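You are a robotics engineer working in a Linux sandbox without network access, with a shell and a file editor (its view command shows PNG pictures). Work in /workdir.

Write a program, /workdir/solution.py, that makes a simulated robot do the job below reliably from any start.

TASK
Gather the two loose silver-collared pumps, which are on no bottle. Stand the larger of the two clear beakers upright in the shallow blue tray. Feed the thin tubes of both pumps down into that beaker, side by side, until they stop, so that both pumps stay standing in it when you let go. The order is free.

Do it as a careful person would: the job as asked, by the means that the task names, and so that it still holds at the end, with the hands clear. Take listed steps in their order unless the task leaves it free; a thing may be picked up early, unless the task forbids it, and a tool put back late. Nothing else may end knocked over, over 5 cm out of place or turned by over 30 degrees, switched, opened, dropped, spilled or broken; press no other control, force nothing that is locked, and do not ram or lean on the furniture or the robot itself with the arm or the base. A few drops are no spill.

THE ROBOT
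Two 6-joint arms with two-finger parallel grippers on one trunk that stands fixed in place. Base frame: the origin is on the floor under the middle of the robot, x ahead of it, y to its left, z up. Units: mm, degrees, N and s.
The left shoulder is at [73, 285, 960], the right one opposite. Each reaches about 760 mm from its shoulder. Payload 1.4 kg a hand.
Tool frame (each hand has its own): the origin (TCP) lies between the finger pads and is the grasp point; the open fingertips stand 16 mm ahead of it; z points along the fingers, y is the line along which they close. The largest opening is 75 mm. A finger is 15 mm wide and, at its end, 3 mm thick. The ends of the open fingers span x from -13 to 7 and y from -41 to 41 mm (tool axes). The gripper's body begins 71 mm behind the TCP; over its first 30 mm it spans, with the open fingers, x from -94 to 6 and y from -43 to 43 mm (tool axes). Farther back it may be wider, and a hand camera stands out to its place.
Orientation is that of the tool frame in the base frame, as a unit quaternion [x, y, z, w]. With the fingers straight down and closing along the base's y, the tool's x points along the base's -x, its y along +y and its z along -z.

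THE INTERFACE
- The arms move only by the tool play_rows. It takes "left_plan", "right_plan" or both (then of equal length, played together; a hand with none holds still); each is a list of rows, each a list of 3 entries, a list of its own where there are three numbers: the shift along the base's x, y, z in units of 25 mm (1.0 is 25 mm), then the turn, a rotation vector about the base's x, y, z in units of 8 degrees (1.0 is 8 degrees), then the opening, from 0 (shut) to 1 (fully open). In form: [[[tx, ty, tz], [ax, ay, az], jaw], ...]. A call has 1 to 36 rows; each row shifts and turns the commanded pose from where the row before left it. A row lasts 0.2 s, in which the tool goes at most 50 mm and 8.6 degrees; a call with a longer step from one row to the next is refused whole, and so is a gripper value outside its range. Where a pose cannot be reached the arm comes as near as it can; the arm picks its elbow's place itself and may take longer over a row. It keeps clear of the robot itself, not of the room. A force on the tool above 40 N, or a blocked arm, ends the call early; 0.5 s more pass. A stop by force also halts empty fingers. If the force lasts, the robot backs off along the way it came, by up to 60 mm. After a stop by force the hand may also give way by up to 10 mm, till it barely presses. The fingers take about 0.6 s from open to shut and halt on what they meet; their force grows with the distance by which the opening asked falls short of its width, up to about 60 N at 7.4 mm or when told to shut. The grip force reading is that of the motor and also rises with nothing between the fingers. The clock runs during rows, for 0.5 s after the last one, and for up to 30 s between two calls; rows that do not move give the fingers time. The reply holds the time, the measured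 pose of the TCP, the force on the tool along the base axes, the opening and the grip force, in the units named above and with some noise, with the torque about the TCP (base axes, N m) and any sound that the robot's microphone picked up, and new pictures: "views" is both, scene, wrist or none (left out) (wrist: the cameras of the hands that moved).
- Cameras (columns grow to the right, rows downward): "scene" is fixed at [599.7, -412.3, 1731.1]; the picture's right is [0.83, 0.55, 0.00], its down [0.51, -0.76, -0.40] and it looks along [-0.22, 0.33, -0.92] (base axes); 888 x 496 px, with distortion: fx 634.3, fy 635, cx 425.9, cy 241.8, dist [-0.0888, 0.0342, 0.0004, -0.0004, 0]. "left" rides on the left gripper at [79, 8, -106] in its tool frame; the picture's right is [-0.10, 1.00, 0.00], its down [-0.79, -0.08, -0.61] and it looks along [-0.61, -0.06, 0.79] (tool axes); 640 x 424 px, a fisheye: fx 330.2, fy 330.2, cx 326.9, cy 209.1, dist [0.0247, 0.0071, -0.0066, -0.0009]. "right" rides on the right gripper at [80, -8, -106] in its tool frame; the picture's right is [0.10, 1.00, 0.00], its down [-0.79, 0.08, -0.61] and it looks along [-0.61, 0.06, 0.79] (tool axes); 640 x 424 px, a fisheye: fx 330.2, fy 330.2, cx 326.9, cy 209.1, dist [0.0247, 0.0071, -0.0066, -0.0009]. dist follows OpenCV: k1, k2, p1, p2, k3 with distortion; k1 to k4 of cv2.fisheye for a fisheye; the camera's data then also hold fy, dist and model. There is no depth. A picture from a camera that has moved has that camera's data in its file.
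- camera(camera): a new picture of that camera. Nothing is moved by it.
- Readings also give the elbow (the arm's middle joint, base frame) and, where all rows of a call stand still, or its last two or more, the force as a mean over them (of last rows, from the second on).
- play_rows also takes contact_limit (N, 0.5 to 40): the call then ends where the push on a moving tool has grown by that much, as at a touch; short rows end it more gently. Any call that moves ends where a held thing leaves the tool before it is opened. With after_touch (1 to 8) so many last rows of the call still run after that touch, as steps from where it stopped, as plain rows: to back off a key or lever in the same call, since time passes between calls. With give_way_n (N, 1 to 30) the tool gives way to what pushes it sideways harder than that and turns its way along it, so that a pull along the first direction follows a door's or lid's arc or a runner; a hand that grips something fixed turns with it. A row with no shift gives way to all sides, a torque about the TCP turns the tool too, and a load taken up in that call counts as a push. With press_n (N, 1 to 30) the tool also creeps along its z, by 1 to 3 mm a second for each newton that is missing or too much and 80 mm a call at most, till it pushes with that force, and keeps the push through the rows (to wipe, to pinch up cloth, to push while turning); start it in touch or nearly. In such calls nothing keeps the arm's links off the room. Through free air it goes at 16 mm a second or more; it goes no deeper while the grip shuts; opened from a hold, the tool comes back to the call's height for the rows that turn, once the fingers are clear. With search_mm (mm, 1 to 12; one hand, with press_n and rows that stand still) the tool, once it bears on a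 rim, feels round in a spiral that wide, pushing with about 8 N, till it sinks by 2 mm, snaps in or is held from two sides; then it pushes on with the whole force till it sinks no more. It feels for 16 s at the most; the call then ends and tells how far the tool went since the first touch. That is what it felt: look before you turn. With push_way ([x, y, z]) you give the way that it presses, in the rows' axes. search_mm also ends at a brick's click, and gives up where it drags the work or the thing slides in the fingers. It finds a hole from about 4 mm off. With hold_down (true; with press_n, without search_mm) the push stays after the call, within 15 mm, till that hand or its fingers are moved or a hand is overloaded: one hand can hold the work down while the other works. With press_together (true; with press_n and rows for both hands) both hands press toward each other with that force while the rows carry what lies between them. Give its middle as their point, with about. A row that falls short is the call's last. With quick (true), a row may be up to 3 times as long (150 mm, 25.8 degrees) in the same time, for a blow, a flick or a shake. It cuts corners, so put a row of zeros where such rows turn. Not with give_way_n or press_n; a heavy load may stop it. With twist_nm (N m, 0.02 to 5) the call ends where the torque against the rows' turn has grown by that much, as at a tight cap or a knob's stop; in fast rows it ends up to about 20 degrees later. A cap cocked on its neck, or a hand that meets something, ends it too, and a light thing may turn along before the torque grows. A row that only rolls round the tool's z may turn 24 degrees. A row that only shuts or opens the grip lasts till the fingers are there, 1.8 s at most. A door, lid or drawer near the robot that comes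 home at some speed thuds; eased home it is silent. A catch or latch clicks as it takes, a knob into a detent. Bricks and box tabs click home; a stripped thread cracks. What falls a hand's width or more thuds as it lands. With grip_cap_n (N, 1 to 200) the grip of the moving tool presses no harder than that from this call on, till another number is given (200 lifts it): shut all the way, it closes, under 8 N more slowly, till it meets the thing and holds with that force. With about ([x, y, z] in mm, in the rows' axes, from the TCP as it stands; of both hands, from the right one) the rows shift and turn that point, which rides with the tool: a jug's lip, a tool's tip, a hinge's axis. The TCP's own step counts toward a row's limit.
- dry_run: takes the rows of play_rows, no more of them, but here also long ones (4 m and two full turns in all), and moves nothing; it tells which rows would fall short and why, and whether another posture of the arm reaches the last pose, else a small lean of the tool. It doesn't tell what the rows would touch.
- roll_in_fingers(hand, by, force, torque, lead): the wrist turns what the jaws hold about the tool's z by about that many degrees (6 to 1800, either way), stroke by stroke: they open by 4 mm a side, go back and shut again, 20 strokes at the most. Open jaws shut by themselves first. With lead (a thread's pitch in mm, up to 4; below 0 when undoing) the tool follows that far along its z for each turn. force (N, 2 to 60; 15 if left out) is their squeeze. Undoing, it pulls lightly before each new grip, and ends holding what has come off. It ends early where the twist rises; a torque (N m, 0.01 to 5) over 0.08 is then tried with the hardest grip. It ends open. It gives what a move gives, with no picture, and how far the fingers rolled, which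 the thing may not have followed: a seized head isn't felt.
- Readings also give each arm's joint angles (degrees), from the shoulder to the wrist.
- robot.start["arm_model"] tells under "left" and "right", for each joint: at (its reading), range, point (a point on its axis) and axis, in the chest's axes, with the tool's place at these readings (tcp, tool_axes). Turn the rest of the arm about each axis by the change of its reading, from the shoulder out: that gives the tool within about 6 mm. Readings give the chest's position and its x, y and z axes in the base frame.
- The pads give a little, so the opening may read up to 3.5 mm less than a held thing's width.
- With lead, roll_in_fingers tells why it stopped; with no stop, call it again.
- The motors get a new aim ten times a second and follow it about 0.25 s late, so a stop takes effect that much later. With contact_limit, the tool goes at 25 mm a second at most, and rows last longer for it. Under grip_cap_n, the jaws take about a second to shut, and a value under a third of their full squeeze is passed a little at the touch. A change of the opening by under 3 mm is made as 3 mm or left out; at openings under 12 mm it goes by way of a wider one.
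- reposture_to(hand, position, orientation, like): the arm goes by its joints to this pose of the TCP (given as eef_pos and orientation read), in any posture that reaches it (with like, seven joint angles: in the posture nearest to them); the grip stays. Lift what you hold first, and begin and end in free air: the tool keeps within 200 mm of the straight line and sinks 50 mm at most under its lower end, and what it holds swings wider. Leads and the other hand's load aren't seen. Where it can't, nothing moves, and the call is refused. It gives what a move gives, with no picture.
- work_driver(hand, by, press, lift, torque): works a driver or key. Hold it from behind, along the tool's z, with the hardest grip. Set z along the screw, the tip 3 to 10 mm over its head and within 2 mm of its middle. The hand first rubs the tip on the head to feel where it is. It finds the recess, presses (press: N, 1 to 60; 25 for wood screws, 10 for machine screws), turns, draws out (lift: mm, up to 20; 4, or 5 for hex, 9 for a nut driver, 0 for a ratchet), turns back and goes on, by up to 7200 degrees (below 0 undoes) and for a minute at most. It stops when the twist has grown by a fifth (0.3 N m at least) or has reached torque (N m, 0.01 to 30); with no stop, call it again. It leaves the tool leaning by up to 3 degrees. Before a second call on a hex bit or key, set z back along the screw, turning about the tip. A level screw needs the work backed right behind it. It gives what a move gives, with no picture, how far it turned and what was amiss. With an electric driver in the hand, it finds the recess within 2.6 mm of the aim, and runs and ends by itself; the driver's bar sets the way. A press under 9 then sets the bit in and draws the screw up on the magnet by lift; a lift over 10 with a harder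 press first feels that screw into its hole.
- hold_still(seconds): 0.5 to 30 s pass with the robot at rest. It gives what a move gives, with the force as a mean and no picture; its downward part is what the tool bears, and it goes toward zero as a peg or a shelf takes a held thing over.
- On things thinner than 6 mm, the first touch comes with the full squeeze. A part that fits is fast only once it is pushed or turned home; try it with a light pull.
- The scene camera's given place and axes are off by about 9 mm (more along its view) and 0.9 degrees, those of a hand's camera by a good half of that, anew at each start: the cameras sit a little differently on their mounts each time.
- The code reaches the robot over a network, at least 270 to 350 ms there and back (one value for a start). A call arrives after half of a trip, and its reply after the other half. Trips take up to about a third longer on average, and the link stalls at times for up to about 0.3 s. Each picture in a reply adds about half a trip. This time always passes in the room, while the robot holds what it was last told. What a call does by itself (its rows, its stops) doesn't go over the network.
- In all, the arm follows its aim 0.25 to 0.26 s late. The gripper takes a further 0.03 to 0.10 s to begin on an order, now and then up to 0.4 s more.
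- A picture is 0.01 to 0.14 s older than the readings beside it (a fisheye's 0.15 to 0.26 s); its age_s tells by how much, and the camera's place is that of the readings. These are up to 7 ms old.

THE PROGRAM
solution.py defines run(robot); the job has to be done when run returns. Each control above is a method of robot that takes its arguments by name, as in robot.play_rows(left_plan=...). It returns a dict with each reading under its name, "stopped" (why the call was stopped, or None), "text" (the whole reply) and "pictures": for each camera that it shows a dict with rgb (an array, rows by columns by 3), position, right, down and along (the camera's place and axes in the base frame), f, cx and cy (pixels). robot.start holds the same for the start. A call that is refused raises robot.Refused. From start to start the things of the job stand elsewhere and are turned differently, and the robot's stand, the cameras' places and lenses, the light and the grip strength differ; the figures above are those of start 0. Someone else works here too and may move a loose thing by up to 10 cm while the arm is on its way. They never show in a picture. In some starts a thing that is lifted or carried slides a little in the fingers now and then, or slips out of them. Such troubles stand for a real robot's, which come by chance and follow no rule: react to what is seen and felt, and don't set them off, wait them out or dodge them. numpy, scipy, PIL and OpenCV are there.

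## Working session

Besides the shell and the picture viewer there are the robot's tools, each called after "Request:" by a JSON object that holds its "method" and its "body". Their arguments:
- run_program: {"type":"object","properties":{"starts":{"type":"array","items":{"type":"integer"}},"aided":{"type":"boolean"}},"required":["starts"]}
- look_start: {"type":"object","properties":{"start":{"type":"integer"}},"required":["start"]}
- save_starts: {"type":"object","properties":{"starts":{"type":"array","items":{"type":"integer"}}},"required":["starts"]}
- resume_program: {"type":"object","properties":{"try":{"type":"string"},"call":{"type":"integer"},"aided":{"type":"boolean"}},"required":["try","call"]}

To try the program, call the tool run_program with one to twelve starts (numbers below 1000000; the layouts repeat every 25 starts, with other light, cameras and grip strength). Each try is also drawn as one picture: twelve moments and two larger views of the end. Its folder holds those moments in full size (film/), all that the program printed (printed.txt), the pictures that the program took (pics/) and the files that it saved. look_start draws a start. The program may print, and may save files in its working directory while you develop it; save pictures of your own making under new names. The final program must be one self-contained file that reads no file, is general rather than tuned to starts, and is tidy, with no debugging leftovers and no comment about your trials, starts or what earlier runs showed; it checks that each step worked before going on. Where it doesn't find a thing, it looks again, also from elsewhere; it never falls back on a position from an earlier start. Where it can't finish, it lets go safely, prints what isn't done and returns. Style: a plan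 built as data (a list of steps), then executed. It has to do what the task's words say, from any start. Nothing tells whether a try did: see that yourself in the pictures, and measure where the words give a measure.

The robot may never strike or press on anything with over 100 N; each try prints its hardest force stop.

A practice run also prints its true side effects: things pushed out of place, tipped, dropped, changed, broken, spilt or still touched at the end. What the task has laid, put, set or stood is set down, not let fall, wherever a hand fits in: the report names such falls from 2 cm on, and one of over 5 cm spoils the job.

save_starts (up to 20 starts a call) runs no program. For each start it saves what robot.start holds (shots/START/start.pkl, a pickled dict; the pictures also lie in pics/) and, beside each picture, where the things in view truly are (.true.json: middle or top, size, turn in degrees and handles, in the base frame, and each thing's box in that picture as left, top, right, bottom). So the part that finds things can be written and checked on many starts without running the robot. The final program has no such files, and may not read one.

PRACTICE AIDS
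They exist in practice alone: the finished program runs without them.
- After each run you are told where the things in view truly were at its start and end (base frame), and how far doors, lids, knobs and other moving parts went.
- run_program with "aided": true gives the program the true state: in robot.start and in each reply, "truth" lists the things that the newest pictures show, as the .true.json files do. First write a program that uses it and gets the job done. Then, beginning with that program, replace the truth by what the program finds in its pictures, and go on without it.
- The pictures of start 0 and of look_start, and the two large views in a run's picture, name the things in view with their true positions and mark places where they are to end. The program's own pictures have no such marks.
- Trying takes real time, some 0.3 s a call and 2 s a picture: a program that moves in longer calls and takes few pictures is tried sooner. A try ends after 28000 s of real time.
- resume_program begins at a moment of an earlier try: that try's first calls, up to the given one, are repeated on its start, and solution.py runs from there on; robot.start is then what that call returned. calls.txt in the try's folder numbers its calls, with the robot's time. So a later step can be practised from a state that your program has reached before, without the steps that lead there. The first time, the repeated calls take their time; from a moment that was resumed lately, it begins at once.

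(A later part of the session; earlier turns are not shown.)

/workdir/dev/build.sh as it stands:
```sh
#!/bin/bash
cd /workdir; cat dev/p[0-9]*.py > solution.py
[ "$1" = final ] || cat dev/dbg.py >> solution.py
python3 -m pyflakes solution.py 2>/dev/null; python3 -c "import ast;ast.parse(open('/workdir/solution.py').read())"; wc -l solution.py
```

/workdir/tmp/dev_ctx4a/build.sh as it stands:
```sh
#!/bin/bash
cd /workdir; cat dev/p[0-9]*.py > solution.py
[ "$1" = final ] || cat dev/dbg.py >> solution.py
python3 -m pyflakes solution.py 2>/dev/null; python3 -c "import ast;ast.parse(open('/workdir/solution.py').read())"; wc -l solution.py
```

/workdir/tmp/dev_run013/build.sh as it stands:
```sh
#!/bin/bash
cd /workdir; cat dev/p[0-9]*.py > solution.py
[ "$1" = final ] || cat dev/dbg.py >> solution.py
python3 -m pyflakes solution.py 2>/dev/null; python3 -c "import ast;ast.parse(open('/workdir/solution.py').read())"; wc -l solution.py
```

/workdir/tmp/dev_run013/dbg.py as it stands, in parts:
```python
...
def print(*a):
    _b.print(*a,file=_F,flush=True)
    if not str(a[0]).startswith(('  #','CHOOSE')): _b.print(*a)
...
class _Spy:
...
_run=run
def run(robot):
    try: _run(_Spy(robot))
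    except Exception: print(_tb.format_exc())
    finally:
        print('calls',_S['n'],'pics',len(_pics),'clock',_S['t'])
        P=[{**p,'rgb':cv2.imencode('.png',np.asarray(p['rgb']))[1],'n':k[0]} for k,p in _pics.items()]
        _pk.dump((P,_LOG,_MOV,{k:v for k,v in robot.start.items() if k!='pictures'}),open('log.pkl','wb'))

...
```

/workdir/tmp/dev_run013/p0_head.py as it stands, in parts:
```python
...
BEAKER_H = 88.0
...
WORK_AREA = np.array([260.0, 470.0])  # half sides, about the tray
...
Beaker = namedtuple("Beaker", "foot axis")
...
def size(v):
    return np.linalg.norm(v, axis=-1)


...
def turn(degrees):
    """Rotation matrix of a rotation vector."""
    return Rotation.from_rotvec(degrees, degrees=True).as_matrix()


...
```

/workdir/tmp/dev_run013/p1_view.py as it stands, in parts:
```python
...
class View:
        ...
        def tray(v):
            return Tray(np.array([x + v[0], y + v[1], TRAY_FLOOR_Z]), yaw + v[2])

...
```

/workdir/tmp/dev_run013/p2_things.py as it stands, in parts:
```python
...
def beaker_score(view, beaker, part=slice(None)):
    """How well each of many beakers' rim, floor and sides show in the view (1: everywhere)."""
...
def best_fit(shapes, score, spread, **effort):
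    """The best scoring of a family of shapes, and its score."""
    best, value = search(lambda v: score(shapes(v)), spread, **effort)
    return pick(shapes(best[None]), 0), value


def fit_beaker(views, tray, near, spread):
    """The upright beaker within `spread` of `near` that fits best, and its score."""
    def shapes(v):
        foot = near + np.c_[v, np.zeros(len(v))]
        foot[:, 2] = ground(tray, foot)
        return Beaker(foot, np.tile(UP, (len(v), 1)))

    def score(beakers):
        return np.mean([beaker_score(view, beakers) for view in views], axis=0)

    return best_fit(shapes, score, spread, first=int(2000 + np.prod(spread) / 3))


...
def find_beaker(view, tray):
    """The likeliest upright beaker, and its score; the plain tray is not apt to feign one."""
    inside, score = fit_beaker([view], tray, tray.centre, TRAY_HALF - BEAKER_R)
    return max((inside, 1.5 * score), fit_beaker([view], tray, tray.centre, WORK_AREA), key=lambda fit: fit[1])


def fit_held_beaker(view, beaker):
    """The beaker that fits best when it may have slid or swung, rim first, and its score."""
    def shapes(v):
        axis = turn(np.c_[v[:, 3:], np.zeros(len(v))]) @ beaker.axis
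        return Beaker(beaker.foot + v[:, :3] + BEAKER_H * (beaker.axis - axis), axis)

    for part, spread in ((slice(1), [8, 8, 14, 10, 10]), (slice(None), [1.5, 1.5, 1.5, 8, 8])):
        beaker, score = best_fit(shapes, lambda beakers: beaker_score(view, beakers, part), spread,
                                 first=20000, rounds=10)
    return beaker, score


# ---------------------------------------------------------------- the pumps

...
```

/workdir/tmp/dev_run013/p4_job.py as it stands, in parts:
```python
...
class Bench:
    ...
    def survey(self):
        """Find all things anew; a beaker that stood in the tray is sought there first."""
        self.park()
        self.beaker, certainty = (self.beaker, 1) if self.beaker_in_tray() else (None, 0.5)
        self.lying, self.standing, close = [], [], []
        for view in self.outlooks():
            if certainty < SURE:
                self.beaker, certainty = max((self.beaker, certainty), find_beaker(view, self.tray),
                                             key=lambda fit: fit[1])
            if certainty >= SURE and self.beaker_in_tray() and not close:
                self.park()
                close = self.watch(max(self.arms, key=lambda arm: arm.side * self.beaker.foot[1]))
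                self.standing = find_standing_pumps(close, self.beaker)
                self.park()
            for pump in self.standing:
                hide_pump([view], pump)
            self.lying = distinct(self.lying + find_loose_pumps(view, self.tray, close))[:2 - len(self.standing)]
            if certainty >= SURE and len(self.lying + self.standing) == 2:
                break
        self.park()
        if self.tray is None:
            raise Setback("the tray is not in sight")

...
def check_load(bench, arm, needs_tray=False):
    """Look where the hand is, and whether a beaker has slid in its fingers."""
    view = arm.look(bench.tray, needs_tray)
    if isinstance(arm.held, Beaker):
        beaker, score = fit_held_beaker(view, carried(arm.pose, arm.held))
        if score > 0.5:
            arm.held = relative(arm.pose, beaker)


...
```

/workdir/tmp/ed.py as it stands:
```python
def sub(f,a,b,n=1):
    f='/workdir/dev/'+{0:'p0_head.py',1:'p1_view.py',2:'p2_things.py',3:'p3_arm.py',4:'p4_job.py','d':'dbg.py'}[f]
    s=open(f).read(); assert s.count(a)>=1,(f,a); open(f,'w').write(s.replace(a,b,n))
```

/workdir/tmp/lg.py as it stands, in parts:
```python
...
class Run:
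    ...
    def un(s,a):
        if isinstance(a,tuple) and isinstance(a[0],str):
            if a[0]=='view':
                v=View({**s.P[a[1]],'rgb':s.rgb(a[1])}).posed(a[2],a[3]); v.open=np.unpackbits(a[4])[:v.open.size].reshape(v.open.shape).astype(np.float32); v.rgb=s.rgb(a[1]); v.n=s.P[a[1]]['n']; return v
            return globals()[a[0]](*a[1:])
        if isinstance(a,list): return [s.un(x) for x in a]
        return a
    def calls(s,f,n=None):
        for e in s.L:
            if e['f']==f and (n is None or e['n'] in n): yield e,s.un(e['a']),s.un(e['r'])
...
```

```bash
cd /workdir && cat dev/dbg.py tmp/lg.py tmp/t39.py tmp/sm.sh tmp/ed.py; ls runs | tr '\n' ' '
```

```text
# ======== debugging harness (not part of the final program)
import pickle as _pk, time as _tm, traceback as _tb
np.set_printoptions(precision=1, suppress=True, linewidth=200)
import builtins as _b
_F=open('dbg.txt','w')
def print(*a):
    _b.print(*a,file=_F,flush=True)
    if not str(a[0]).startswith(('  #','CHOOSE')): _b.print(*a)
_LOG=[]; _S={'truth':[],'n':0,'tt':None,'t':0}
class _Spy:
    def __init__(s,r): s._r=r; s.start=r.start; s.Refused=r.Refused; s._see(r.start)
    def _see(s,rep):
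        _S['t']=rep.get('clock',_S['t'])
        if rep.get('truth'):
            _S['truth']=rep['truth']
            for t in rep['truth']:
                if t['name']=='pump tray' and 'centre' in t: _S['tt']=t
        if rep.get('pictures'): _S['pic']=rep['pictures']
        if rep.get('stopped'): print('  #%d STOP'%_S['n'],str(rep['stopped'])[:150])
        for k in rep:
            if 'sound' in k or 'heard' in k: print('  #%d'%_S['n'],k,rep[k])
        return rep
    def __getattr__(s,n):
        def f(**k):
            _S['n']+=1
            return s._see(getattr(s._r,n)(**k))
        return f
def _true(name):
    b=_S.get('bench'); tt=_S['tt']
    if not tt or not b or b.tray is None: return []
    Rz=turn(UP*((b.tray.yaw-tt['yaw']+90)%180-90)); c=np.array([*tt['centre'][:2],TRAY_FLOOR_Z])
    w=lambda p:Rz@(np.array(p)-c)+b.tray.centre
    T=[t for t in _S['truth'] if 'centre' in t]
    if name=='beaker': return [(w(t['centre']),t['tilt']) for t in T if t['name']=='large beaker']
    out=[]
    for t in T:
        if 'spare pump head' in t['name']:
            a=Rz@unit(np.array(t['axis'])); out.append(Pump(w(t['centre'])+25.5*a,a,np.zeros(3)))
    return out
def _err(x):
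    if isinstance(x,Beaker):
        T=_true('beaker'); return 'foot %s'%x.foot+(' err %s tilt %.0f/%s'%(x.foot+44*x.axis-T[0][0],np.degrees(np.arccos(min(1,x.axis[2]))),T[0][1]) if T else '')
    T=_true('pump'); o='collar %s brg %.0f el %.0f bow %.0f'%(x.collar,bearing(x.way),np.degrees(np.arcsin(x.way[2])),size(x.bow))
    if T:
        t=min(T,key=lambda t:size(t.collar-x.collar)); o+=' err %s way %s'%(x.collar-t.collar,113*(x.way-t.way))
    return o
_pics={}
_vi=View.__init__
def _vinit(s,p):
    _vi(s,p); s.n=_S['n']; _pics[s.n,'scene' if not s.fisheye else 'hand',len(_pics)]=p; s.key=len(_pics)-1
View.__init__=_vinit
def _lite(a):
    if isinstance(a,View): return ('view',a.key,a.origin,a.axes,np.packbits(a.open>0.5))
    if isinstance(a,list): return [_lite(x) for x in a]
    if isinstance(a,tuple) and hasattr(a,'_fields'): return (type(a).__name__,*a)
    if isinstance(a,tuple): return [_lite(x) for x in a]
    return a
_depth=[0]
def _wrap(name,show):
    f=globals()[name]
    def g(*a,**k):
        _depth[0]+=1; t=_tm.time()
        try: r=f(*a,**k)
        finally: _depth[0]-=1
        if not _depth[0]:
            _LOG.append(dict(f=name,n=_S['n'],a=_lite(list(a)),r=_lite(r),tb=_true('beaker'),tp=_lite(_true('pump'))))
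            s=show(r,a)
            if s: print('  #%d t%.0f %s %s (%.1fs)'%(_S['n'],_S['t'],name,s,_tm.time()-t))
        return r
    globals()[name]=g
for _n in ('fit_beaker','fit_held_beaker','fit_loose_pump','fit_propped_pump','fit_held_pump','fit_standing_pump'):
    _wrap(_n,lambda r,a:'%.2f %s'%(r[1],_err(r[0])))
_wrap('find_loose_pumps',lambda r,a:' | '.join(map(_err,r)) or 'none')
_wrap('register',lambda r,a:(str(r) if r is None or size(r[:3])>12 else ''))
_bi=Bench.__init__
def _binit(s,r): _bi(s,r); _S['bench']=s
Bench.__init__=_binit
_sl=Arm.slide
def _slide(s,goal,within=1.5,*a,**k):
    n=_S['n']; r=_sl(s,goal,within,*a,**k)
    if k.get('tries') in(2,3) and within<5: print('  #%d slide %s calls %d miss %s w %.1f'%(_S['n'],s.name,_S['n']-n,s.pose.at-goal.at,s.width))
    return r
Arm.slide=_slide
_MOV=[]
_pl=Arm.play
def _play(s,rows,**k):
    p0,q0,l0=s.reading,s.joints,s.lag; r=_pl(s,rows,**k)
    _MOV.append(dict(n=_S['n'],h=s.name,rows=np.array(rows),p0=tuple(p0),p1=tuple(s.reading),q0=q0,q1=s.joints,lag=l0,F=r[s.name+'_ft_force'],w=s.width,gf=r[s.name+'_grip_force'],stop=r['stopped'],text=r['text'] if r['stopped'] or len(r['text'])>900 else '',held=s.held is not None,err=tuple(s.error)))
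    return r
Arm.play=_play
_ch=choose
def choose(arms,merits,what):
    t=_tm.time(); a,k=_ch(arms,merits,what); import sys; L=sys._getframe(1).f_locals
    print('CHOOSE',what,a.name,{n:round(float(L[n][k])) for n in('side','yaw','pitch','tilt_','swing','lean','aside','x','y','way','which','opening') if n in L and np.ndim(L[n])==1},(L['flip'][L['grip'][k]],L['tilt'][L['grip'][k]],pick(L['places'],L['place'][k])[:2]) if 'grip' in L else L['tilt'][k] if 'tilt' in L else '','%.1fs'%(_tm.time()-t))
    return a,k
_run=run
def run(robot):
    try: _run(_Spy(robot))
    except Exception: print(_tb.format_exc())
    finally:
        print('calls',_S['n'],'pics',len(_pics),'clock',_S['t'])
        P=[{**p,'rgb':cv2.imencode('.png',np.asarray(p['rgb']))[1],'n':k[0]} for k,p in _pics.items()]
        _pk.dump((P,_LOG,_MOV,{k:v for k,v in robot.start.items() if k!='pictures'}),open('log.pkl','wb'))

_ca=carry
def carry(b,a,g):
    t=_tm.time(); tr=a.travel
    def f(goal,h): print('  #%d carry from %.0f at %.0f to %.0f (%.1fs)'%(_S['n'],a.pose.at[2],h,goal.at[2],_tm.time()-t)); tr(goal,h)
    a.travel=f
    try: _ca(b,a,g)
    finally: del a.travel
# helpers to replay logged fits:  exec(open('tmp/lg.py').read())
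import pickle,glob,sys,time,os
exec(''.join(open(f).read() for f in sorted(glob.glob('/workdir/dev/p[0-9]*.py'))))
np.set_printoptions(precision=1,suppress=True,linewidth=200)
class Run:
    def __init__(s,d):
        d=glob.glob('/workdir/runs/%03d_*'%d)[0] if isinstance(d,int) else d
        s.d=d; s.P,s.L=pickle.load(open(d+'/log.pkl','rb'))[:2]
    def rgb(s,k): return cv2.imdecode(s.P[k]['rgb'],1)
    def un(s,a):
        if isinstance(a,tuple) and isinstance(a[0],str):
            if a[0]=='view':
                v=View({**s.P[a[1]],'rgb':s.rgb(a[1])}).posed(a[2],a[3]); v.open=np.unpackbits(a[4])[:v.open.size].reshape(v.open.shape).astype(np.float32); v.rgb=s.rgb(a[1]); v.n=s.P[a[1]]['n']; return v
            return globals()[a[0]](*a[1:])
        if isinstance(a,list): return [s.un(x) for x in a]
        return a
    def calls(s,f,n=None):
        for e in s.L:
            if e['f']==f and (n is None or e['n'] in n): yield e,s.un(e['a']),s.un(e['r'])
def draw(v,things=(),tray=None,sc=1,crop=None,gain=1.3):
    im=cv2.resize(np.clip(v.rgb[...,::-1]*gain,0,255).astype(np.uint8),None,fx=sc,fy=sc,interpolation=cv2.INTER_CUBIC)
    def dots(P,c):
        for p in v.project(P):
            if np.isfinite(p).all() and abs(p).max()<3000: cv2.circle(im,tuple(np.round((p+.5)*sc-.5).astype(int).tolist()),1,c,-1)
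    for c in cv2.findContours((v.open<.5).astype(np.uint8),cv2.RETR_LIST,cv2.CHAIN_APPROX_NONE)[0]: cv2.polylines(im,[(c*sc).astype(np.int32)],True,(255,0,255),1)
    for t in things:
        if isinstance(t,Beaker):
            S=toward(UP,t.axis); ring=35*heading(np.arange(0,360,15.))@S.T
            dots(t.foot+4*t.axis+ring*31/35,(0,255,0)); dots(t.foot+88*t.axis+ring,(0,255,0))
        else: dots(tube_points(t,[-34,-10,0,10,30,50,70,90,113]),(0,0,255))
    if tray:
        c=np.array([[1,1,0],[-1,1,0],[-1,-1,0],[1,-1,0]])*[*TRAY_HALF,0]@turn(UP*tray.yaw).T+[*tray.centre[:2],TRAY_RIM_Z]
        dots((c+np.linspace(.06,.94,12)[:,None,None]*(np.roll(c,-1,0)-c)).reshape(-1,3),(0,255,255))
    if crop is not None:
        p=((v.project(crop[0])+.5)*sc).astype(int); im=cv2.getRectSubPix(im,(crop[1],crop[2]),(float(p[0]),float(p[1])))
    cv2.putText(im,str(getattr(v,'n','')),(4,16),0,.55,(0,255,255),1)
    return im
def mont(ims,cols,out='/workdir/tmp/m.png',sc=1):
    H=max(i.shape[0] for i in ims);W=max(i.shape[1] for i in ims)
    ims=[cv2.copyMakeBorder(i,0,H-i.shape[0],0,W-i.shape[1],0) for i in ims]
    while len(ims)%cols: ims.append(ims[0]*0)
    m=np.vstack([np.hstack(ims[k:k+cols]) for k in range(0,len(ims),cols)])
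    cv2.imwrite(out,cv2.resize(m,None,fx=sc,fy=sc,interpolation=cv2.INTER_AREA))
exec(open('tmp/lg.py').read())
ims=[]
for run,ns in [a.split(':') for a in sys.argv[1:]]:
    R=Run('runs/'+run)
    for n in map(int,ns.split(',')):
        for e,a,r in R.calls('fit_held_beaker',[n]):
            ims.append(draw(a[0],[r[0]],sc=1.5,crop=(a[1].foot+50*UP,400,420)))
        for f in ('fit_standing_pump','fit_held_pump'):
            L=list(R.calls(f,[n]))
            if not L: continue
            e,a,r=L[-1]
            for v in a[0]: ims.append(draw(v,[r[0]],sc=2.2,crop=(tube_points(r[0],[50])[0],400,420)))
mont(ims,4 if len(ims)<9 else 5)
#!/bin/bash
# short summary of a run's debug log: low scores, big errors, setbacks
for d in "$@"; do echo "== $d"; python3 - "$d" <<'P'
import re,sys
for l in open(sys.argv[1]+'/dbg.txt'):
    l=l.rstrip(); m=re.match(r'  #(\d+) t\d+ (\w+) (\d\.\d\d)? ?',l); e=re.search(r'err \[([^\]]*)\]',l)
    err=sum(float(x)**2 for x in e.group(1).split())**.5 if e else 0
    if m and m.group(3):
        s=float(m.group(3)); f=m.group(2)
        if f=='fit_standing_pump': show=.33<s<.55
        elif f=='fit_beaker': show=(s>.5 and 5<err) or (s<.55 and err<8)
        else: show=s<.55 or 8<err<60
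        if show: print(l[:140])
    elif 'slide' in l:
        v=re.search(r'miss \[([^\]]*)\]',l)
        if sum(float(x)**2 for x in v.group(1).split())**.5>5: print(l)
    elif 'find_loose' in l or 'carry' in l or ('register' in l and 'None' not in l): pass
    elif l.startswith('CHOOSE'): print('   ',re.sub(r"[{}':]|CHOOSE| \d\.\ds",'',l))
    else: print(l[:200])
P
done
def sub(f,a,b,n=1):
    f='/workdir/dev/'+{0:'p0_head.py',1:'p1_view.py',2:'p2_things.py',3:'p3_arm.py',4:'p4_job.py','d':'dbg.py'}[f]
    s=open(f).read(); assert s.count(a)>=1,(f,a); open(f,'w').write(s.replace(a,b,n))
003_start0 004_start0 005_start0 006_start0 007_start1 007_start2 008_start3 008_start4 008_start5 009_start10 009_start11 009_start6 009_start7 009_start8 009_start9 010_start12 010_start13 010_start14 011_start12 011_start13 011_start14 011_start15 011_start16 011_start17 012_start18 012_start19 012_start20 012_start21 012_start22 012_start23 012_start24 012_start6 013_start19 013_start22 013_start25 013_start26 013_start27 013_start28 
```

```bash
cd /workdir && cat > tmp/t40.py <<'E'
exec(open('tmp/lg.py').read())
# held-beaker fits: prior vs result vs truth, in the tool-ish frame
import re
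for d in sorted(glob.glob('runs/01[123]_*')):
    R=Run(d); out=[]
    for e,a,r in R.calls('fit_held_beaker'):
        v,prior=a; b,s=r
        tb=e['tb'][0] if e['tb'] else None
        s0=beaker_score(v,Beaker(prior.foot[None],prior.axis[None]))[0]
        mid=lambda b:b.foot+44*b.axis
        rim=lambda b:b.foot+88*b.axis
        out.append('#%d s %.2f (prior %.2f) drim %4.1f ang %4.1f e0 %4.1f e1 %4.1f'%(e['n'],s,s0,size(rim(b)-rim(prior)),np.degrees(np.arccos(min(1,b.axis@prior.axis))),size(mid(prior)-tb[0]) if tb else -1,size(mid(b)-tb[0]) if tb else -1))
    print(d[5:],' | '.join(out))
E
python3 tmp/t40.py
```

```text
011_start12 #20 s 0.74 (prior 0.43) drim  4.1 ang  1.8 e0  1.9 e1  3.1 | #22 s 0.63 (prior 0.76) drim  5.2 ang  1.5 e0  3.2 e1  2.3 | #24 s 0.70 (prior 0.51) drim  2.0 ang  1.2 e0  2.2 e1  0.4
011_start13 #15 s 0.80 (prior 0.31) drim  4.2 ang  2.1 e0  1.5 e1  3.3 | #17 s 0.78 (prior 0.65) drim  1.0 ang  0.5 e0  3.3 e1  4.0 | #20 s 0.82 (prior 0.72) drim  0.5 ang  0.2 e0  3.8 e1  3.3
011_start14 #15 s 0.79 (prior 0.59) drim  1.9 ang  1.2 e0 11.1 e1 12.0 | #18 s 0.80 (prior 0.43) drim  0.3 ang  2.1 e0  3.7 e1  3.8 | #21 s 0.79 (prior 0.77) drim  0.4 ang  0.2 e0  3.5 e1  3.3
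011_start15 #17 s 0.77 (prior 0.49) drim  2.4 ang  1.7 e0  1.8 e1  2.1 | #19 s 0.81 (prior 0.75) drim  1.8 ang  0.4 e0  2.9 e1  4.4 | #22 s 0.66 (prior 0.72) drim  5.8 ang  5.0 e0  4.0 e1  1.9
011_start16 #15 s 0.79 (prior 0.42) drim  3.7 ang  2.3 e0  2.9 e1  2.9 | #17 s 0.81 (prior 0.71) drim  0.4 ang  0.1 e0  2.3 e1  2.4 | #20 s 0.66 (prior 0.70) drim  7.0 ang  2.2 e0  2.3 e1  7.5
011_start17 #23 s 0.78 (prior 0.43) drim  5.3 ang  1.2 e0  2.7 e1  4.7 | #25 s 0.64 (prior 0.78) drim  6.2 ang  0.5 e0  5.1 e1  1.4 | #28 s 0.67 (prior 0.61) drim  2.5 ang  3.2 e0  1.1 e1  1.1
012_start18 #24 s 0.67 (prior 0.37) drim  3.7 ang  2.4 e0  2.6 e1  4.1 | #26 s 0.83 (prior 0.74) drim  1.7 ang  0.3 e0  2.0 e1  3.5 | #29 s 0.71 (prior 0.67) drim  3.0 ang  1.6 e0  4.5 e1  5.9
012_start19 #16 s 0.78 (prior 0.48) drim  4.0 ang  0.8 e0  1.6 e1  3.1 | #18 s 0.58 (prior 0.69) drim 14.2 ang  8.7 e0  3.4 e1  6.5 | #20 s 0.65 (prior 0.56) drim  5.0 ang  4.8 e0  6.1 e1  4.3
012_start20 #17 s 0.79 (prior 0.42) drim  3.6 ang  1.7 e0  2.3 e1  4.2 | #19 s 0.78 (prior 0.52) drim  1.2 ang  0.2 e0  2.5 e1  1.7 | #22 s 0.66 (prior 0.65) drim  6.6 ang  3.4 e0  1.2 e1  5.2
012_start21 #18 s 0.78 (prior 0.30) drim  5.2 ang  2.5 e0  1.1 e1  5.6 | #21 s 0.60 (prior 0.70) drim  7.7 ang  6.4 e0  2.5 e1  4.3 | #23 s 0.61 (prior 0.44) drim  7.1 ang  5.1 e0  4.6 e1  1.2
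012_start22 #23 s 0.77 (prior 0.53) drim  4.0 ang  0.8 e0  5.4 e1  2.1 | #25 s 0.71 (prior 0.63) drim  4.0 ang  3.6 e0  4.2 e1  3.6 | #28 s 0.81 (prior 0.69) drim  3.7 ang  3.4 e0  2.7 e1  2.1
012_start23 #15 s 0.76 (prior 0.40) drim  4.2 ang  1.3 e0  3.7 e1  2.7 | #17 s 0.83 (prior 0.78) drim  2.5 ang  0.4 e0  1.1 e1  3.2 | #20 s 0.84 (prior 0.82) drim  0.4 ang  0.2 e0  3.8 e1  3.5
012_start24 #17 s 0.63 (prior 0.49) drim  1.7 ang  1.7 e0  2.0 e1  1.5 | #19 s 0.52 (prior 0.54) drim  5.5 ang  2.3 e0  1.5 e1  8.1 | #21 s 0.59 (prior 0.46) drim  6.7 ang 10.9 e0  8.5 e1  3.0
012_start6 #15 s 0.79 (prior 0.47) drim  3.4 ang  2.0 e0  3.0 e1  3.7 | #17 s 0.81 (prior 0.76) drim  0.7 ang  0.4 e0  4.3 e1  4.7 | #19 s 0.80 (prior 0.63) drim  0.6 ang  0.2 e0  2.7 e1  2.8
013_start19 #15 s 0.52 (prior 0.48) drim  9.7 ang  4.0 e0  3.1 e1 14.9 | #19 s 0.50 (prior 0.42) drim  4.9 ang  3.0 e0 14.0 e1 17.5 | #21 s 0.58 (prior 0.45) drim  2.9 ang  8.8 e0 14.5 e1  8.3
013_start22 #15 s 0.73 (prior 0.49) drim  3.0 ang  1.8 e0  4.3 e1  2.5 | #17 s 0.55 (prior 0.63) drim 10.1 ang  3.1 e0  2.6 e1 10.0 | #20 s 0.75 (prior 0.48) drim  8.7 ang  3.2 e0  9.8 e1  1.1
013_start25 #23 s 0.59 (prior 0.42) drim  3.3 ang  0.2 e0  3.2 e1  3.8 | #27 s 0.76 (prior 0.34) drim  5.0 ang  4.8 e0  5.0 e1  3.4 | #30 s 0.64 (prior 0.76) drim  5.1 ang  0.1 e0  3.2 e1  1.9
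013_start26 #15 s 0.72 (prior 0.38) drim  6.8 ang  2.5 e0  3.1 e1  3.9 | #18 s 0.77 (prior 0.73) drim  0.3 ang  0.1 e0  2.9 e1  3.0 | #20 s 0.57 (prior 0.71) drim  7.5 ang  3.7 e0  2.6 e1  5.7
013_start27 #15 s 0.76 (prior 0.30) drim  6.4 ang  2.9 e0  2.6 e1  3.0 | #17 s 0.72 (prior 0.56) drim  3.7 ang  0.7 e0  5.8 e1  2.3 | #20 s 0.80 (prior 0.64) drim  2.6 ang  2.6 e0  2.8 e1  3.2
013_start28 #23 s 0.71 (prior 0.36) drim  3.0 ang  2.4 e0  1.3 e1  2.2 | #25 s 0.75 (prior 0.66) drim  1.1 ang  0.5 e0  1.8 e1  2.2 | #27 s 0.64 (prior 0.71) drim  6.5 ang  2.2 e0  1.9 e1  6.8
```

```bash
cd /workdir && python3 - <<'E'
exec(open('/workdir/tmp/ed.py').read())
sub(2,'''def fit_held_beaker(view, beaker):
    """The beaker that fits best when it may have slid or swung, rim first, and its score."""
    def shapes(v):
        axis = turn(np.c_[v[:, 3:], np.zeros(len(v))]) @ beaker.axis
        return Beaker(beaker.foot + v[:, :3] + BEAKER_H * (beaker.axis - axis), axis)

    for part, spread in ((slice(1), [8, 8, 14, 10, 10]), (slice(None), [1.5, 1.5, 1.5, 8, 8])):
        beaker, score = best_fit(shapes, lambda beakers: beaker_score(view, beakers, part), spread,
                                 first=20000, rounds=10)
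    return beaker, score
''','''def fit_held_beaker(view, beaker):
    """The beaker that fits best when it may have slid or swung in the fingers, and its score."""
    def fit(near, spread, part=slice(None)):
        def shapes(v):
            axis = turn(np.c_[v[:, 3:], np.zeros(len(v))]) @ near.axis
            return Beaker(near.foot + v[:, :3] + BEAKER_H * (near.axis - axis), axis)

        return best_fit(shapes, lambda beakers: beaker_score(view, beakers, part), spread,
                        first=20000, rounds=10)

    by_rim, _ = fit(beaker, [8, 8, 14, 10, 10], part=slice(1))
    return best_of([fit(beaker, [3, 3, 5, 3, 3]), fit(by_rim, [1.5, 1.5, 1.5, 8, 8])])
''')
sub(2,'''def fit_beaker(views, tray, near, spread):''','''def best_of(fits):
    return max(fits, key=lambda fit: fit[1])


def fit_beaker(views, tray, near, spread):''')
sub(2,'''    return max((inside, 1.5 * score), fit_beaker([view], tray, tray.centre, WORK_AREA), key=lambda fit: fit[1])''',
'''    return best_of([(inside, 1.5 * score), fit_beaker([view], tray, tray.centre, WORK_AREA)])''')
sub(4,'''                self.beaker, certainty = max((self.beaker, certainty), find_beaker(view, self.tray),
                                             key=lambda fit: fit[1])''','''                self.beaker, certainty = best_of([(self.beaker, certainty), find_beaker(view, self.tray)])''')
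E
cat > tmp/t41.py <<'E'
exec(open('tmp/lg.py').read())
for d in sorted(glob.glob('runs/01[0123]_*')):
    R=Run(d); out=[]
    for e,a,r in R.calls('fit_held_beaker'):
        v,prior=a; b,s=fit_held_beaker(v,prior)
        tb=e['tb'][0] if e['tb'] else None
        mid=lambda b:b.foot+44*b.axis
        rim=lambda b:b.foot+88*b.axis
        out.append('#%d %.2f>%.2f d %4.1f a %4.1f e %4.1f>%4.1f'%(e['n'],r[1],s,size(rim(b)-rim(prior)),np.degrees(np.arccos(min(1,b.axis@prior.axis))),size(mid(r[0])-tb[0]) if tb else -1,size(mid(b)-tb[0]) if tb else -1))
    print(d[5:],' | '.join(out))
E
time python3 tmp/t41.py
```

```text
010_start12 #17 0.75>0.76 d  6.6 a  1.8 e  4.1> 4.5 | #21 0.73>0.73 d  0.7 a  0.1 e 15.4>15.5 | #23 0.76>0.77 d  0.6 a  0.1 e 19.9>19.9 | #42 0.75>0.75 d 12.0 a  2.2 e 15.8>15.8 | #45 0.81>0.81 d  0.8 a  0.3 e  3.6> 4.0 | #47 0.60>0.81 d  0.3 a  0.1 e  3.3> 3.7
010_start13 #15 0.82>0.82 d  5.9 a  2.3 e  3.3> 3.3 | #17 0.76>0.79 d  0.6 a  0.3 e  4.6> 4.0 | #20 0.80>0.80 d  1.7 a  0.5 e  2.3> 2.7
010_start14 #23 0.75>0.75 d  3.3 a  1.6 e  3.5> 3.5 | #25 0.80>0.80 d  2.2 a  0.5 e  4.0> 4.6 | #27 0.84>0.84 d  0.3 a  0.1 e  3.7> 3.8
011_start12 #20 0.74>0.74 d  5.3 a  2.0 e  3.1> 4.6 | #22 0.63>0.81 d  0.8 a  0.4 e  2.3> 3.7 | #24 0.70>0.83 d  7.3 a  1.5 e  0.4> 5.0
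011_start13 #15 0.80>0.81 d  4.7 a  2.2 e  3.3> 3.8 | #17 0.78>0.78 d  1.1 a  0.3 e  4.0> 4.0 | #20 0.82>0.82 d  0.5 a  0.2 e  3.3> 3.3
011_start14 #15 0.79>0.79 d  2.0 a  1.3 e 12.0>12.2 | #18 0.80>0.80 d  0.3 a  2.1 e  3.8> 3.8 | #21 0.79>0.79 d  0.4 a  0.1 e  3.3> 3.9
011_start15 #17 0.77>0.80 d  4.6 a  1.8 e  2.1> 3.7 | #19 0.81>0.81 d  1.8 a  0.4 e  4.4> 4.4 | #22 0.66>0.78 d  0.4 a  0.3 e  1.9> 4.0
011_start16 #15 0.79>0.81 d  5.6 a  2.6 e  2.9> 4.8 | #17 0.81>0.81 d  0.5 a  0.2 e  2.4> 2.5 | #20 0.66>0.79 d  0.5 a  0.3 e  7.5> 2.3
011_start17 #23 0.78>0.78 d  5.3 a  1.2 e  4.7> 4.7 | #25 0.64>0.83 d  0.4 a  0.1 e  1.4> 5.0 | #28 0.67>0.84 d  5.7 a  0.5 e  1.1> 5.0
012_start18 #24 0.67>0.67 d  3.5 a  2.5 e  4.1> 3.9 | #26 0.83>0.83 d  1.7 a  0.3 e  3.5> 3.5 | #29 0.71>0.80 d  0.9 a  0.1 e  5.9> 3.7
012_start19 #16 0.78>0.79 d  4.2 a  0.8 e  3.1> 3.2 | #18 0.58>0.75 d  0.1 a  0.2 e  6.5> 3.3 | #20 0.65>0.66 d  5.1 a  4.9 e  4.3> 4.2
012_start20 #17 0.79>0.81 d  4.4 a  1.8 e  4.2> 5.0 | #19 0.78>0.78 d  1.1 a  0.2 e  1.7> 1.8 | #22 0.66>0.78 d  2.3 a  0.7 e  5.2> 3.0
012_start21 #18 0.78>0.78 d  5.6 a  2.4 e  5.6> 5.9 | #21 0.60>0.78 d  0.4 a  0.3 e  4.3> 2.4 | #23 0.61>0.68 d  6.3 a  5.7 e  1.2> 3.2
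012_start22 #23 0.77>0.77 d  4.3 a  0.9 e  2.1> 1.9 | #25 0.71>0.79 d  0.6 a  0.7 e  3.6> 4.5 | #28 0.81>0.81 d  3.7 a  3.4 e  2.1> 2.1
012_start23 #15 0.76>0.79 d  6.0 a  1.2 e  2.7> 5.4 | #17 0.83>0.84 d  3.7 a  0.4 e  3.2> 4.3 | #20 0.84>0.84 d  0.3 a  0.2 e  3.5> 3.7
012_start24 #17 0.63>0.71 d  4.4 a  1.6 e  1.5> 3.1 | #19 0.52>0.71 d  2.5 a  0.3 e  8.1> 1.8 | #21 0.59>0.61 d  7.2 a  4.2 e  3.0> 2.4
012_start6 #15 0.79>0.81 d  4.6 a  2.1 e  3.7> 4.8 | #17 0.81>0.81 d  0.8 a  0.4 e  4.7> 4.8 | #19 0.80>0.80 d  0.6 a  0.2 e  2.8> 2.8
013_start19 #15 0.52>0.68 d  3.6 a  1.3 e 14.9> 1.0 | #19 0.50>0.52 d  2.7 a  3.3 e 17.5>14.7 | #21 0.58>0.58 d  2.9 a  8.8 e  8.3> 8.3
013_start22 #15 0.73>0.76 d  5.8 a  2.4 e  2.5> 2.4 | #17 0.55>0.82 d  3.2 a  0.9 e 10.0> 5.1 | #20 0.75>0.75 d  8.7 a  3.2 e  1.1> 1.1
013_start25 #23 0.59>0.79 d  5.6 a  1.5 e  3.8> 4.7 | #27 0.76>0.76 d  5.1 a  4.8 e  3.4> 3.5 | #30 0.64>0.78 d  0.9 a  0.2 e  1.9> 4.0
013_start26 #15 0.72>0.72 d  6.8 a  2.5 e  3.9> 3.9 | #18 0.77>0.77 d  1.4 a  0.4 e  3.0> 4.1 | #20 0.57>0.74 d  1.6 a  0.5 e  5.7> 3.9
013_start27 #15 0.76>0.76 d  6.4 a  2.9 e  3.0> 3.0 | #17 0.72>0.80 d  1.6 a  2.0 e  2.3> 3.6 | #20 0.80>0.80 d  2.6 a  2.6 e  3.2> 3.3
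013_start28 #23 0.71>0.77 d  3.9 a  2.4 e  2.2> 3.1 | #25 0.75>0.75 d  1.2 a  0.5 e  2.2> 2.2 | #27 0.64>0.75 d  1.0 a  0.1 e  6.8> 2.7
real	1m25.594s
user	1m25.405s
sys	0m0.328s
```

```bash
cd /workdir && grep -n "best_of" dev/p*.py && python3 - <<'E'
exec(open('/workdir/tmp/ed.py').read())
sub(4,'''        if score > 0.5:
            arm.held''','''        if score > 0.6:
            arm.held''')
E
cat > tmp/t42.py <<'E'
exec(open('tmp/lg.py').read())
# logged standing scores: true ones vs ghosts
for d in sorted(glob.glob('runs/01[123]_*')):
    R=Run(d); out=[]
    for e in R.L:
        if e['f']!='fit_standing_pump': continue
        p,s=R.un(e['r'][0]),e['r'][1]
        T=[R.un(t) for t in e['tp']]
        err=min([size(t.collar-p.collar) for t in T] or [99])
        out.append('%d:%.2f%s'%(e['n'],s,'' if err<12 else 'g'))
    print(d[5:],' '.join(out))
E
python3 tmp/t42.py
```

```text
dev/p2_things.py:49:def best_of(fits):
dev/p2_things.py:76:    return best_of([(inside, 1.5 * score), fit_beaker([view], tray, tray.centre, WORK_AREA)])
dev/p2_things.py:90:    return best_of([fit(beaker, [3, 3, 5, 3, 3]), fit(by_rim, [1.5, 1.5, 1.5, 8, 8])])
dev/p4_job.py:68:                self.beaker, certainty = best_of([(self.beaker, certainty), find_beaker(view, self.tray)])
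011_start12 34:0.20g 80:0.85 80:0.23 105:0.87 105:0.29 150:0.88 150:0.85
011_start13 31:0.19g 77:0.93 77:0.18 106:0.93 106:0.18 153:0.84 153:0.82
011_start14 32:0.18g 76:0.88 76:0.15g 102:0.89 102:0.15 148:0.77 148:0.60
011_start15 33:0.21g 76:0.91 76:0.21g 103:0.91 103:0.18g 151:0.89 151:0.79
011_start16 31:0.20g 76:0.76 76:0.26 107:0.78 107:0.22g 154:0.80 154:0.73
011_start17 39:0.20g 83:0.80 83:0.22 113:0.78 113:0.19 161:0.80 161:0.70
012_start18 40:0.15g 85:0.84 85:0.17 113:0.86 113:0.17g 164:0.85 164:0.75
012_start19 31:0.23g 78:0.86 78:0.25 109:0.84 109:0.23 175:0.91 175:0.84
012_start20 34:0.22g 82:0.92 82:0.18g 110:0.92 110:0.21g 159:0.91 159:0.79
012_start21 35:0.22g 79:0.91 79:0.17 105:0.93 105:0.22g 153:0.91 153:0.82
012_start22 39:0.17g 87:0.93 87:0.19 116:0.93 116:0.21 137:0.93 137:0.22g 159:0.93 159:0.21g 212:0.92 212:0.91
012_start23 31:0.17g 75:0.93 75:0.18 102:0.94 102:0.18 159:0.91 159:0.85
012_start24 34:0.23g 79:0.81 79:0.29 108:0.82 108:0.28 159:0.72 159:0.61
012_start6 30:0.20g 76:0.91 76:0.20g 106:0.91 106:0.20g 155:0.88 155:0.81
013_start19 33:0.21g 78:0.86 78:0.27 107:0.84 107:0.25 154:0.92 154:0.80
013_start22 31:0.17g 76:0.94 76:0.20g 104:0.93 104:0.20g 155:0.93 155:0.69
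013_start25 40:0.21g 84:0.87 84:0.27 112:0.88 112:0.29 157:0.83 157:0.83
013_start26 30:0.18g 75:0.82 75:0.27 102:0.82 102:0.25 151:0.77 151:0.52
013_start27 32:0.14g 77:0.89 77:0.18 104:0.89 104:0.17 156:0.88 156:0.79
013_start28 39:0.21g 85:0.86 85:0.32 113:0.84 113:0.29 162:0.87 162:0.80
```

```bash
cd /workdir && ls runs/009_start6; sed -n 118,134p runs/009_start6/calls.txt | cut -c1-160; grep -n "Setback\|#12[0-9]\|#13[0-9]" runs/009_start6/dbg.txt | cut -c1-170 | head -30
```

```text
calls.txt
dbg.txt
film
film.png
log.pkl
pics
printed.txt
solution.py
118 357.2 s play_rows
119 359.5 s play_rows
120 361.1 s play_rows
121 362.6 s play_rows
122 363.6 s play_rows
123 365.9 s play_rows
124 369.7 s play_rows
125 372.6 s play_rows
126 377.7 s play_rows
127 384.4 s play_rows
128 386.9 s play_rows
129 392.1 s play_rows
130 397.4 s play_rows
131 397.8 s camera
132 405.6 s play_rows
133 406.6 s play_rows
134 411.8 s play_rows
64:  #121 slide right calls 2 miss [ 0.6 -0.  -0.1] w 48.2
65:  #122 t364 refit_lying_pump 0.61 collar [ 435.7 -165.   793. ] brg -89 el -0 bow 1 err [-0.9  9.  -1. ] way [ 0.8  0.  -0. ] (0.1s)
66:  #123 slide right calls 1 miss [1.  2.6 0.6] w 48.2
68:  #127 STOP stopped in row 26 (right hand): the held thing left the tool; the commanded pose is now the measured one
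69:Setback: the right hand has lost what it held
70:  #131 t397 register [ -0.3   0.  -12.9  -0.   -0.    0. ] (0.2s)
71:  #131 t397 find_lying_pumps collar [446.4  10.5 797. ] brg -62 el -0 bow 5 err [ -3.9   0.5 -80.7] way [ 0.7 -0.2 10.2] (0.6s)
72:  #135 t413 fit_beaker 0.78 foot [464.1  11.6 784. ] err [ 0.5 -0.   0. ] tilt 0/0 (0.2s)
73:  #135 t413 fit_standing_pump 0.83 collar [490.1  -8.6 884. ] brg 144 el -55 bow 7 err [-1.4  2.4  1.4] way [ 1.7 -2.3 -2. ] (0.6s)
74:  #135 t413 fit_standing_pump 0.20 collar [491.8 -12.2 884.8] brg 143 el -56 bow 5 err [ 0.3 -1.2  2.2] way [ 4.2 -2.8 -3.6] (0.7s)
75:Setback: there is no way to turn the pump round
76:  #137 t420 register [ -0.2  -0.  -12.9  -0.   -0.    0. ] (0.1s)
77:  #137 t420 find_lying_pumps collar [446.6  10.7 797. ] brg -62 el -0 bow 5 err [ -3.8   0.6 -80.7] way [ 0.6 -0.2 10.2] (0.4s)
81:Setback: there is no way to turn the pump round
87:Setback: there is no way to turn the pump round
93:Setback: there is no way to turn the pump round
99:Setback: there is no way to turn the pump round
105:Setback: there is no way to turn the pump round
111:Setback: there is no way to turn the pump round
117:Setback: there is no way to turn the pump round
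123:Setback: there is no way to turn the pump round
129:Setback: there is no way to turn the pump round
```

```bash
cd /workdir && python3 - <<'E'
exec(open('/workdir/tmp/ed.py').read())
sub('d','''def run(robot):
    try: _run(_Spy(robot))''','''def run(robot):
    try:
        spy=_Spy(robot)
        if len(spy.start.get('pictures') or {})<3:
            print('resumed; keys',list(spy.start))
            rep=spy.play_rows(left_plan=[[[0,0,0],[0,0,0],1.0]],right_plan=[[[0,0,0],[0,0,0],1.0]],views='both')
            spy.start={**spy.start,**rep}
        _run(spy)''')
E
dev/build.sh
```

```text
1395 solution.py
```

Request:
{"method": "resume_program", "body": {"try": "009_start6", "call": 130, "aided": true}}

```text
start 6: the program ran to its end; ended at 793 s after 119 calls; force stops 0; side effects: none; picture: runs/014_start6/film.png
truly, at the start (base frame, mm): large beaker middle [507.0, -234.0, 824.0], turned -13.0 degrees; pump tray top [461.0, -7.0, 784.0], turned -177.0 degrees; spare treatment pump middle [468.0, -150.0, 793.0], turned -90.0 degrees; beaker top [507.0, -234.0, 784.0], turned -13.0 degrees; spare treatment pump middle [403.0, 160.0, 793.0], turned 90.0 degrees; first spare pump head middle [395.0, -150.0, 793.0], slid to -0.0 (shut 0.0, open 5.0); pump tray middle [461.0, -7.0, 791.0], turned -177.0 degrees; second spare pump head middle [475.0, 160.0, 793.0], slid to -0.0 (shut 0.0, open 5.0); round bottle middle [667.0, 111.0, 799.0], turned 2.0 degrees
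truly, at the end (base frame, mm): large beaker middle [464.0, -6.0, 828.0], turned -3.0 degrees; pump tray top [461.0, -7.0, 784.0], turned -177.0 degrees; spare treatment pump middle [468.0, 1.0, 847.0], turned 120.0 degrees; beaker top [464.0, -6.0, 788.0], turned -3.0 degrees; spare treatment pump middle [465.0, -13.0, 845.0], turned 19.0 degrees; overcap middle [653.0, 435.0, 914.0], turned -78.0 degrees; clear square bottle pump head middle [653.0, 435.0, 916.0], slid to -0.0 (shut 0.0, open 5.0)
truly, parts that move: first spare pump head slides from 0 (shut) to 5 (open) mm: -0 at the start, -0 to -0 on the way, -0 at the end; second spare pump head slides from 0 (shut) to 5 (open) mm: -0 at the start, -0 to -0 on the way, -0 at the end; clear square bottle pump head slides from 0 (shut) to 5 (open) mm: -0 at the start, -0 to -0 on the way, -0 at the end; clear lotion sample bottle pump head slides from 0 (shut) to 5 (open) mm: -0 at the start, -0 to -0 on the way, -0 at the end; clear round bottle pump head slides from 0 (shut) to 5 (open) mm: -0 at the start, -0 to -0 on the way, -0 at the end
resumed; keys ['stopped', 'text', 'clock', 'left_eef_pos', 'left_orientation', 'left_ft_force', 'left_wrist_torque', 'left_grip_width', 'left_grip_force', 'left_joint angles', 'left_elbow', 'right_eef_pos', 'right_orientation', 'right_ft_force', 'right_wrist_torque', 'right_grip_width', 'right_grip_force', 'right_joint angles', 'right_elbow', "right joints allow a turn about the tool's z of", 'chest position', 'chest axes', 'truth', 'pictures', 'arm_model']
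Setback: the beaker is not where it was
The job is done.
calls 119 pics 37 clock 793.3
```

```bash
cd /workdir && cut -c1-170 runs/014_start6/dbg.txt | sed -n 2,60p
```

```text
  #4 t402 register [ -0.2  -0.1 -12.5  -0.   -0.    0. ] (0.1s)
  #4 t402 fit_beaker 0.54 foot [465.5  11.5 784. ] (0.1s)
  #4 t402 fit_beaker 0.54 foot [465.5  11.5 784. ] (0.9s)
  #6 t413 register [-3.7 15.1 -0.7  1.1  0.3 -1.2] (0.1s)
  #8 t419 fit_beaker 0.75 foot [463.8  11.6 784. ] err [ 0.2 -0.   0. ] tilt 0/0 (0.2s)
  #8 t419 fit_standing_pump 0.85 collar [491.8 -11.4 882.6] brg 143 el -54 bow 5 err [ 0.3 -0.4  0. ] way [ 1.6 -0.8 -1.2] (1.0s)
  #8 t419 fit_standing_pump 0.18 collar [487.   -5.7 884.3] brg 144 el -56 bow 4 err [-4.5  5.3  1.7] way [ 3.5 -3.6 -3.5] (0.9s)
  #9 t427 find_loose_pumps collar [450.7   8.5 878.2] brg -63 el -5 bow 5 err [ 0.3 -1.5  0.5] way [-0.9 -0.5  0.5] (3.1s)
CHOOSE turn the pump round left {} (np.float64(0.0), np.float64(30.0), (array([ 426.6, -170.4,  793. ]), array([ 0.3, -1. ,  0. ]))) 5.5s
  #11 t446 fit_loose_pump 0.73 collar [449.6   8.8 878.2] brg -62 el -5 bow 4 err [-0.8 -1.2  0.5] way [-0.2 -0.1  0.5] (0.1s)
  #13 t450 fit_loose_pump 0.69 collar [448.9   7.9 878.2] brg -62 el -5 bow 2 err [-1.4 -2.1  0.5] way [0.2 0.  0.5] (0.1s)
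  #15 slide left calls 1 miss [-0.6 -0.6 -0.6] w 48.0
  #16 t456 fit_loose_pump 0.71 collar [449.    7.3 878.2] brg -63 el -5 bow 2 err [-1.4 -2.7  0.5] way [-1.6 -0.9  0.5] (0.1s)
  #18 carry from 925 at 925 to 841 (0.0s)
  #24 t482 register None (0.0s)
  #26 slide left calls 2 miss [ 17.1 -23.9  57.1] w 29.7
  #27 t492 register None (0.0s)
  #29 slide left calls 2 miss [ 23.9 -21.1  38.2] w 24.4
  #39 t540 register [ -0.3  -0.  -12.4  -0.   -0.   -0. ] (0.1s)
  #43 t555 fit_beaker 0.08 foot [444.2 -17.8 784. ] err [-33.4 133.6   4. ] tilt 0/0 (0.2s)
Setback: the beaker is not where it was
  #45 t561 register [ -0.3  -0.  -12.5  -0.   -0.   -0. ] (0.1s)
  #45 t561 fit_beaker 0.05 foot [470.   68.2 784. ] err [ -7.5 219.6   4. ] tilt 0/0 (0.1s)
  #45 t561 fit_beaker 0.88 foot [ 476.6 -151.3  780. ] err [-1.   0.1  0. ] tilt 0/0 (0.8s)
  #45 t561 find_loose_pumps collar [ 380.7 -186.7  793. ] brg -73 el 0 bow 4 err [ 0.2  1.6 -1. ] way [-0.7 -0.2  0. ] | collar [ 483.3 -208.7  793. ] brg 98 el 0 bow 2 e
CHOOSE take the beaker right {'side': -1, 'yaw': 30, 'pitch': 20, 'swing': 0}  0.4s
  #47 t570 register [-8.7 23.5  6.3  3.1 -3.5 -2.7] (0.1s)
  #47 t570 fit_beaker 0.79 foot [ 476.9 -150.5  780. ] err [-0.6  0.8  0. ] tilt 0/0 (0.1s)
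  #49 t576 fit_beaker 0.66 foot [ 476.  -150.6  780. ] err [-1.6  0.7  0. ] tilt 0/0 (0.1s)
  #51 slide right calls 1 miss [1.2 0.7 0.8] w 40.5
  #52 t580 fit_beaker 0.64 foot [ 474.9 -148.6  780. ] err [-2.7  2.8  0. ] tilt 0/0 (0.1s)
  #56 t591 fit_held_beaker 0.70 foot [ 476.3 -152.8  828.3] err [-2.9 -0.1  2.3] tilt 2/2 (1.2s)
  #56 carry from 906 at 906 to 908 (0.0s)
  #58 t597 fit_held_beaker 0.68 foot [453.3  10.5 825.2] err [-2.6 -0.8  2.1] tilt 2/2 (1.2s)
  #59 slide right calls 1 miss [-1.4 -1.1 -1.2] w 4.8
  #60 t602 fit_held_beaker 0.70 foot [455.    9.4 794.6] err [-2.1 -1.3  1.6] tilt 1/1 (1.1s)
  #62 slide right calls 2 miss [-0.4 -0.5  2.4] w 4.8
  #67 t622 register [ -0.1  -0.  -12.7  -0.   -0.   -0. ] (0.2s)
  #67 t622 fit_beaker 0.65 foot [460.6  11.1 784. ] err [1.8 1.6 0. ] tilt 0/0 (0.2s)
  #67 t622 fit_beaker 0.65 foot [460.6  11.1 784. ] err [1.8 1.6 0. ] tilt 0/0 (1.0s)
  #71 t638 fit_beaker 0.77 foot [459.1  11.1 784. ] err [0.3 1.5 0. ] tilt 0/0 (0.3s)
  #71 t638 fit_standing_pump 0.91 collar [464.4 -25.3 883. ] brg 101 el -52 bow 4 err [-0.7  0.4  0.8] way [-0.5 -0.9 -0.7] (1.1s)
  #71 t638 fit_standing_pump 0.18 collar [462.6 -31.2 897.2] brg 93 el -54 bow 3 err [-2.6 -5.6 15.1] way [ 9.4 -4.1 -3.9] (1.1s)
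  #72 t646 find_loose_pumps collar [ 404.9 -177.8  793. ] brg -72 el 0 bow 1 err [-0.5  2.2 -1. ] way [-0.6 -0.2  0. ] (0.5s)
CHOOSE take a pump right {'which': 0} 0.0 1.4s
  #76 t661 fit_loose_pump 0.82 collar [ 404.3 -178.9  793. ] brg -72 el 0 bow 1 err [-1.1  1.2 -1. ] way [-0.3 -0.1  0. ] (0.1s)
  #78 t665 fit_loose_pump 0.74 collar [ 403.9 -178.9  793. ] brg -73 el 0 bow 2 err [-1.6  1.1 -1. ] way [-1.4 -0.4  0. ] (0.1s)
  #80 slide right calls 1 miss [-2.3  0.   1.3] w 47.7
  #81 t670 fit_loose_pump 0.48 collar [ 398.9 -171.5  793. ] brg -69 el 0 bow 4 err [-6.5  8.6 -1. ] way [5.4 1.9 0. ] (0.1s)
CHOOSE feed the tube in right {'yaw': 30, 'lean': 14}  0.2s
  #83 carry from 840 at 840 to 945 (0.0s)
  #85 carry from 943 at 1003 to 1050 (0.2s)
  #91 t708 fit_beaker 0.76 foot [458.5  10.4 784. ] err [-0.2  0.9  0. ] tilt 0/0 (0.3s)
  #91 t708 fit_held_pump 0.96 collar [464.3 -25.  881.6] brg 100 el -50 bow 7 err [-0.8  0.6 -0.5] way [-0.   2.2  1.8] (0.9s)
  #92 t710 fit_held_pump 0.94 collar [ 463.1   33.4 1063. ] brg -178 el -72 bow 7 err [ 2.8 -3.2  2.6] way [-6.5  7.9  1.5] (0.9s)
  #99 t728 fit_beaker 0.77 foot [458.9  11.5 784. ] err [0.2 2.  0. ] tilt 0/0 (0.2s)
  #99 t728 fit_held_pump 0.92 collar [464.1 -24.9 881.7] brg 100 el -50 bow 7 err [-1.   0.7 -0.4] way [-0.1  2.   1.6] (0.6s)
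  #100 t730 fit_held_pump 0.72 collar [464.6  29.2 930.2] brg -137 el -73 bow 7 err [-1.   0.5  0.7] way [-1.3 -0.7  0.4] (0.6s)
  #102 slide right calls 1 miss [-0.  -0.1  2.1] w 26.2
```

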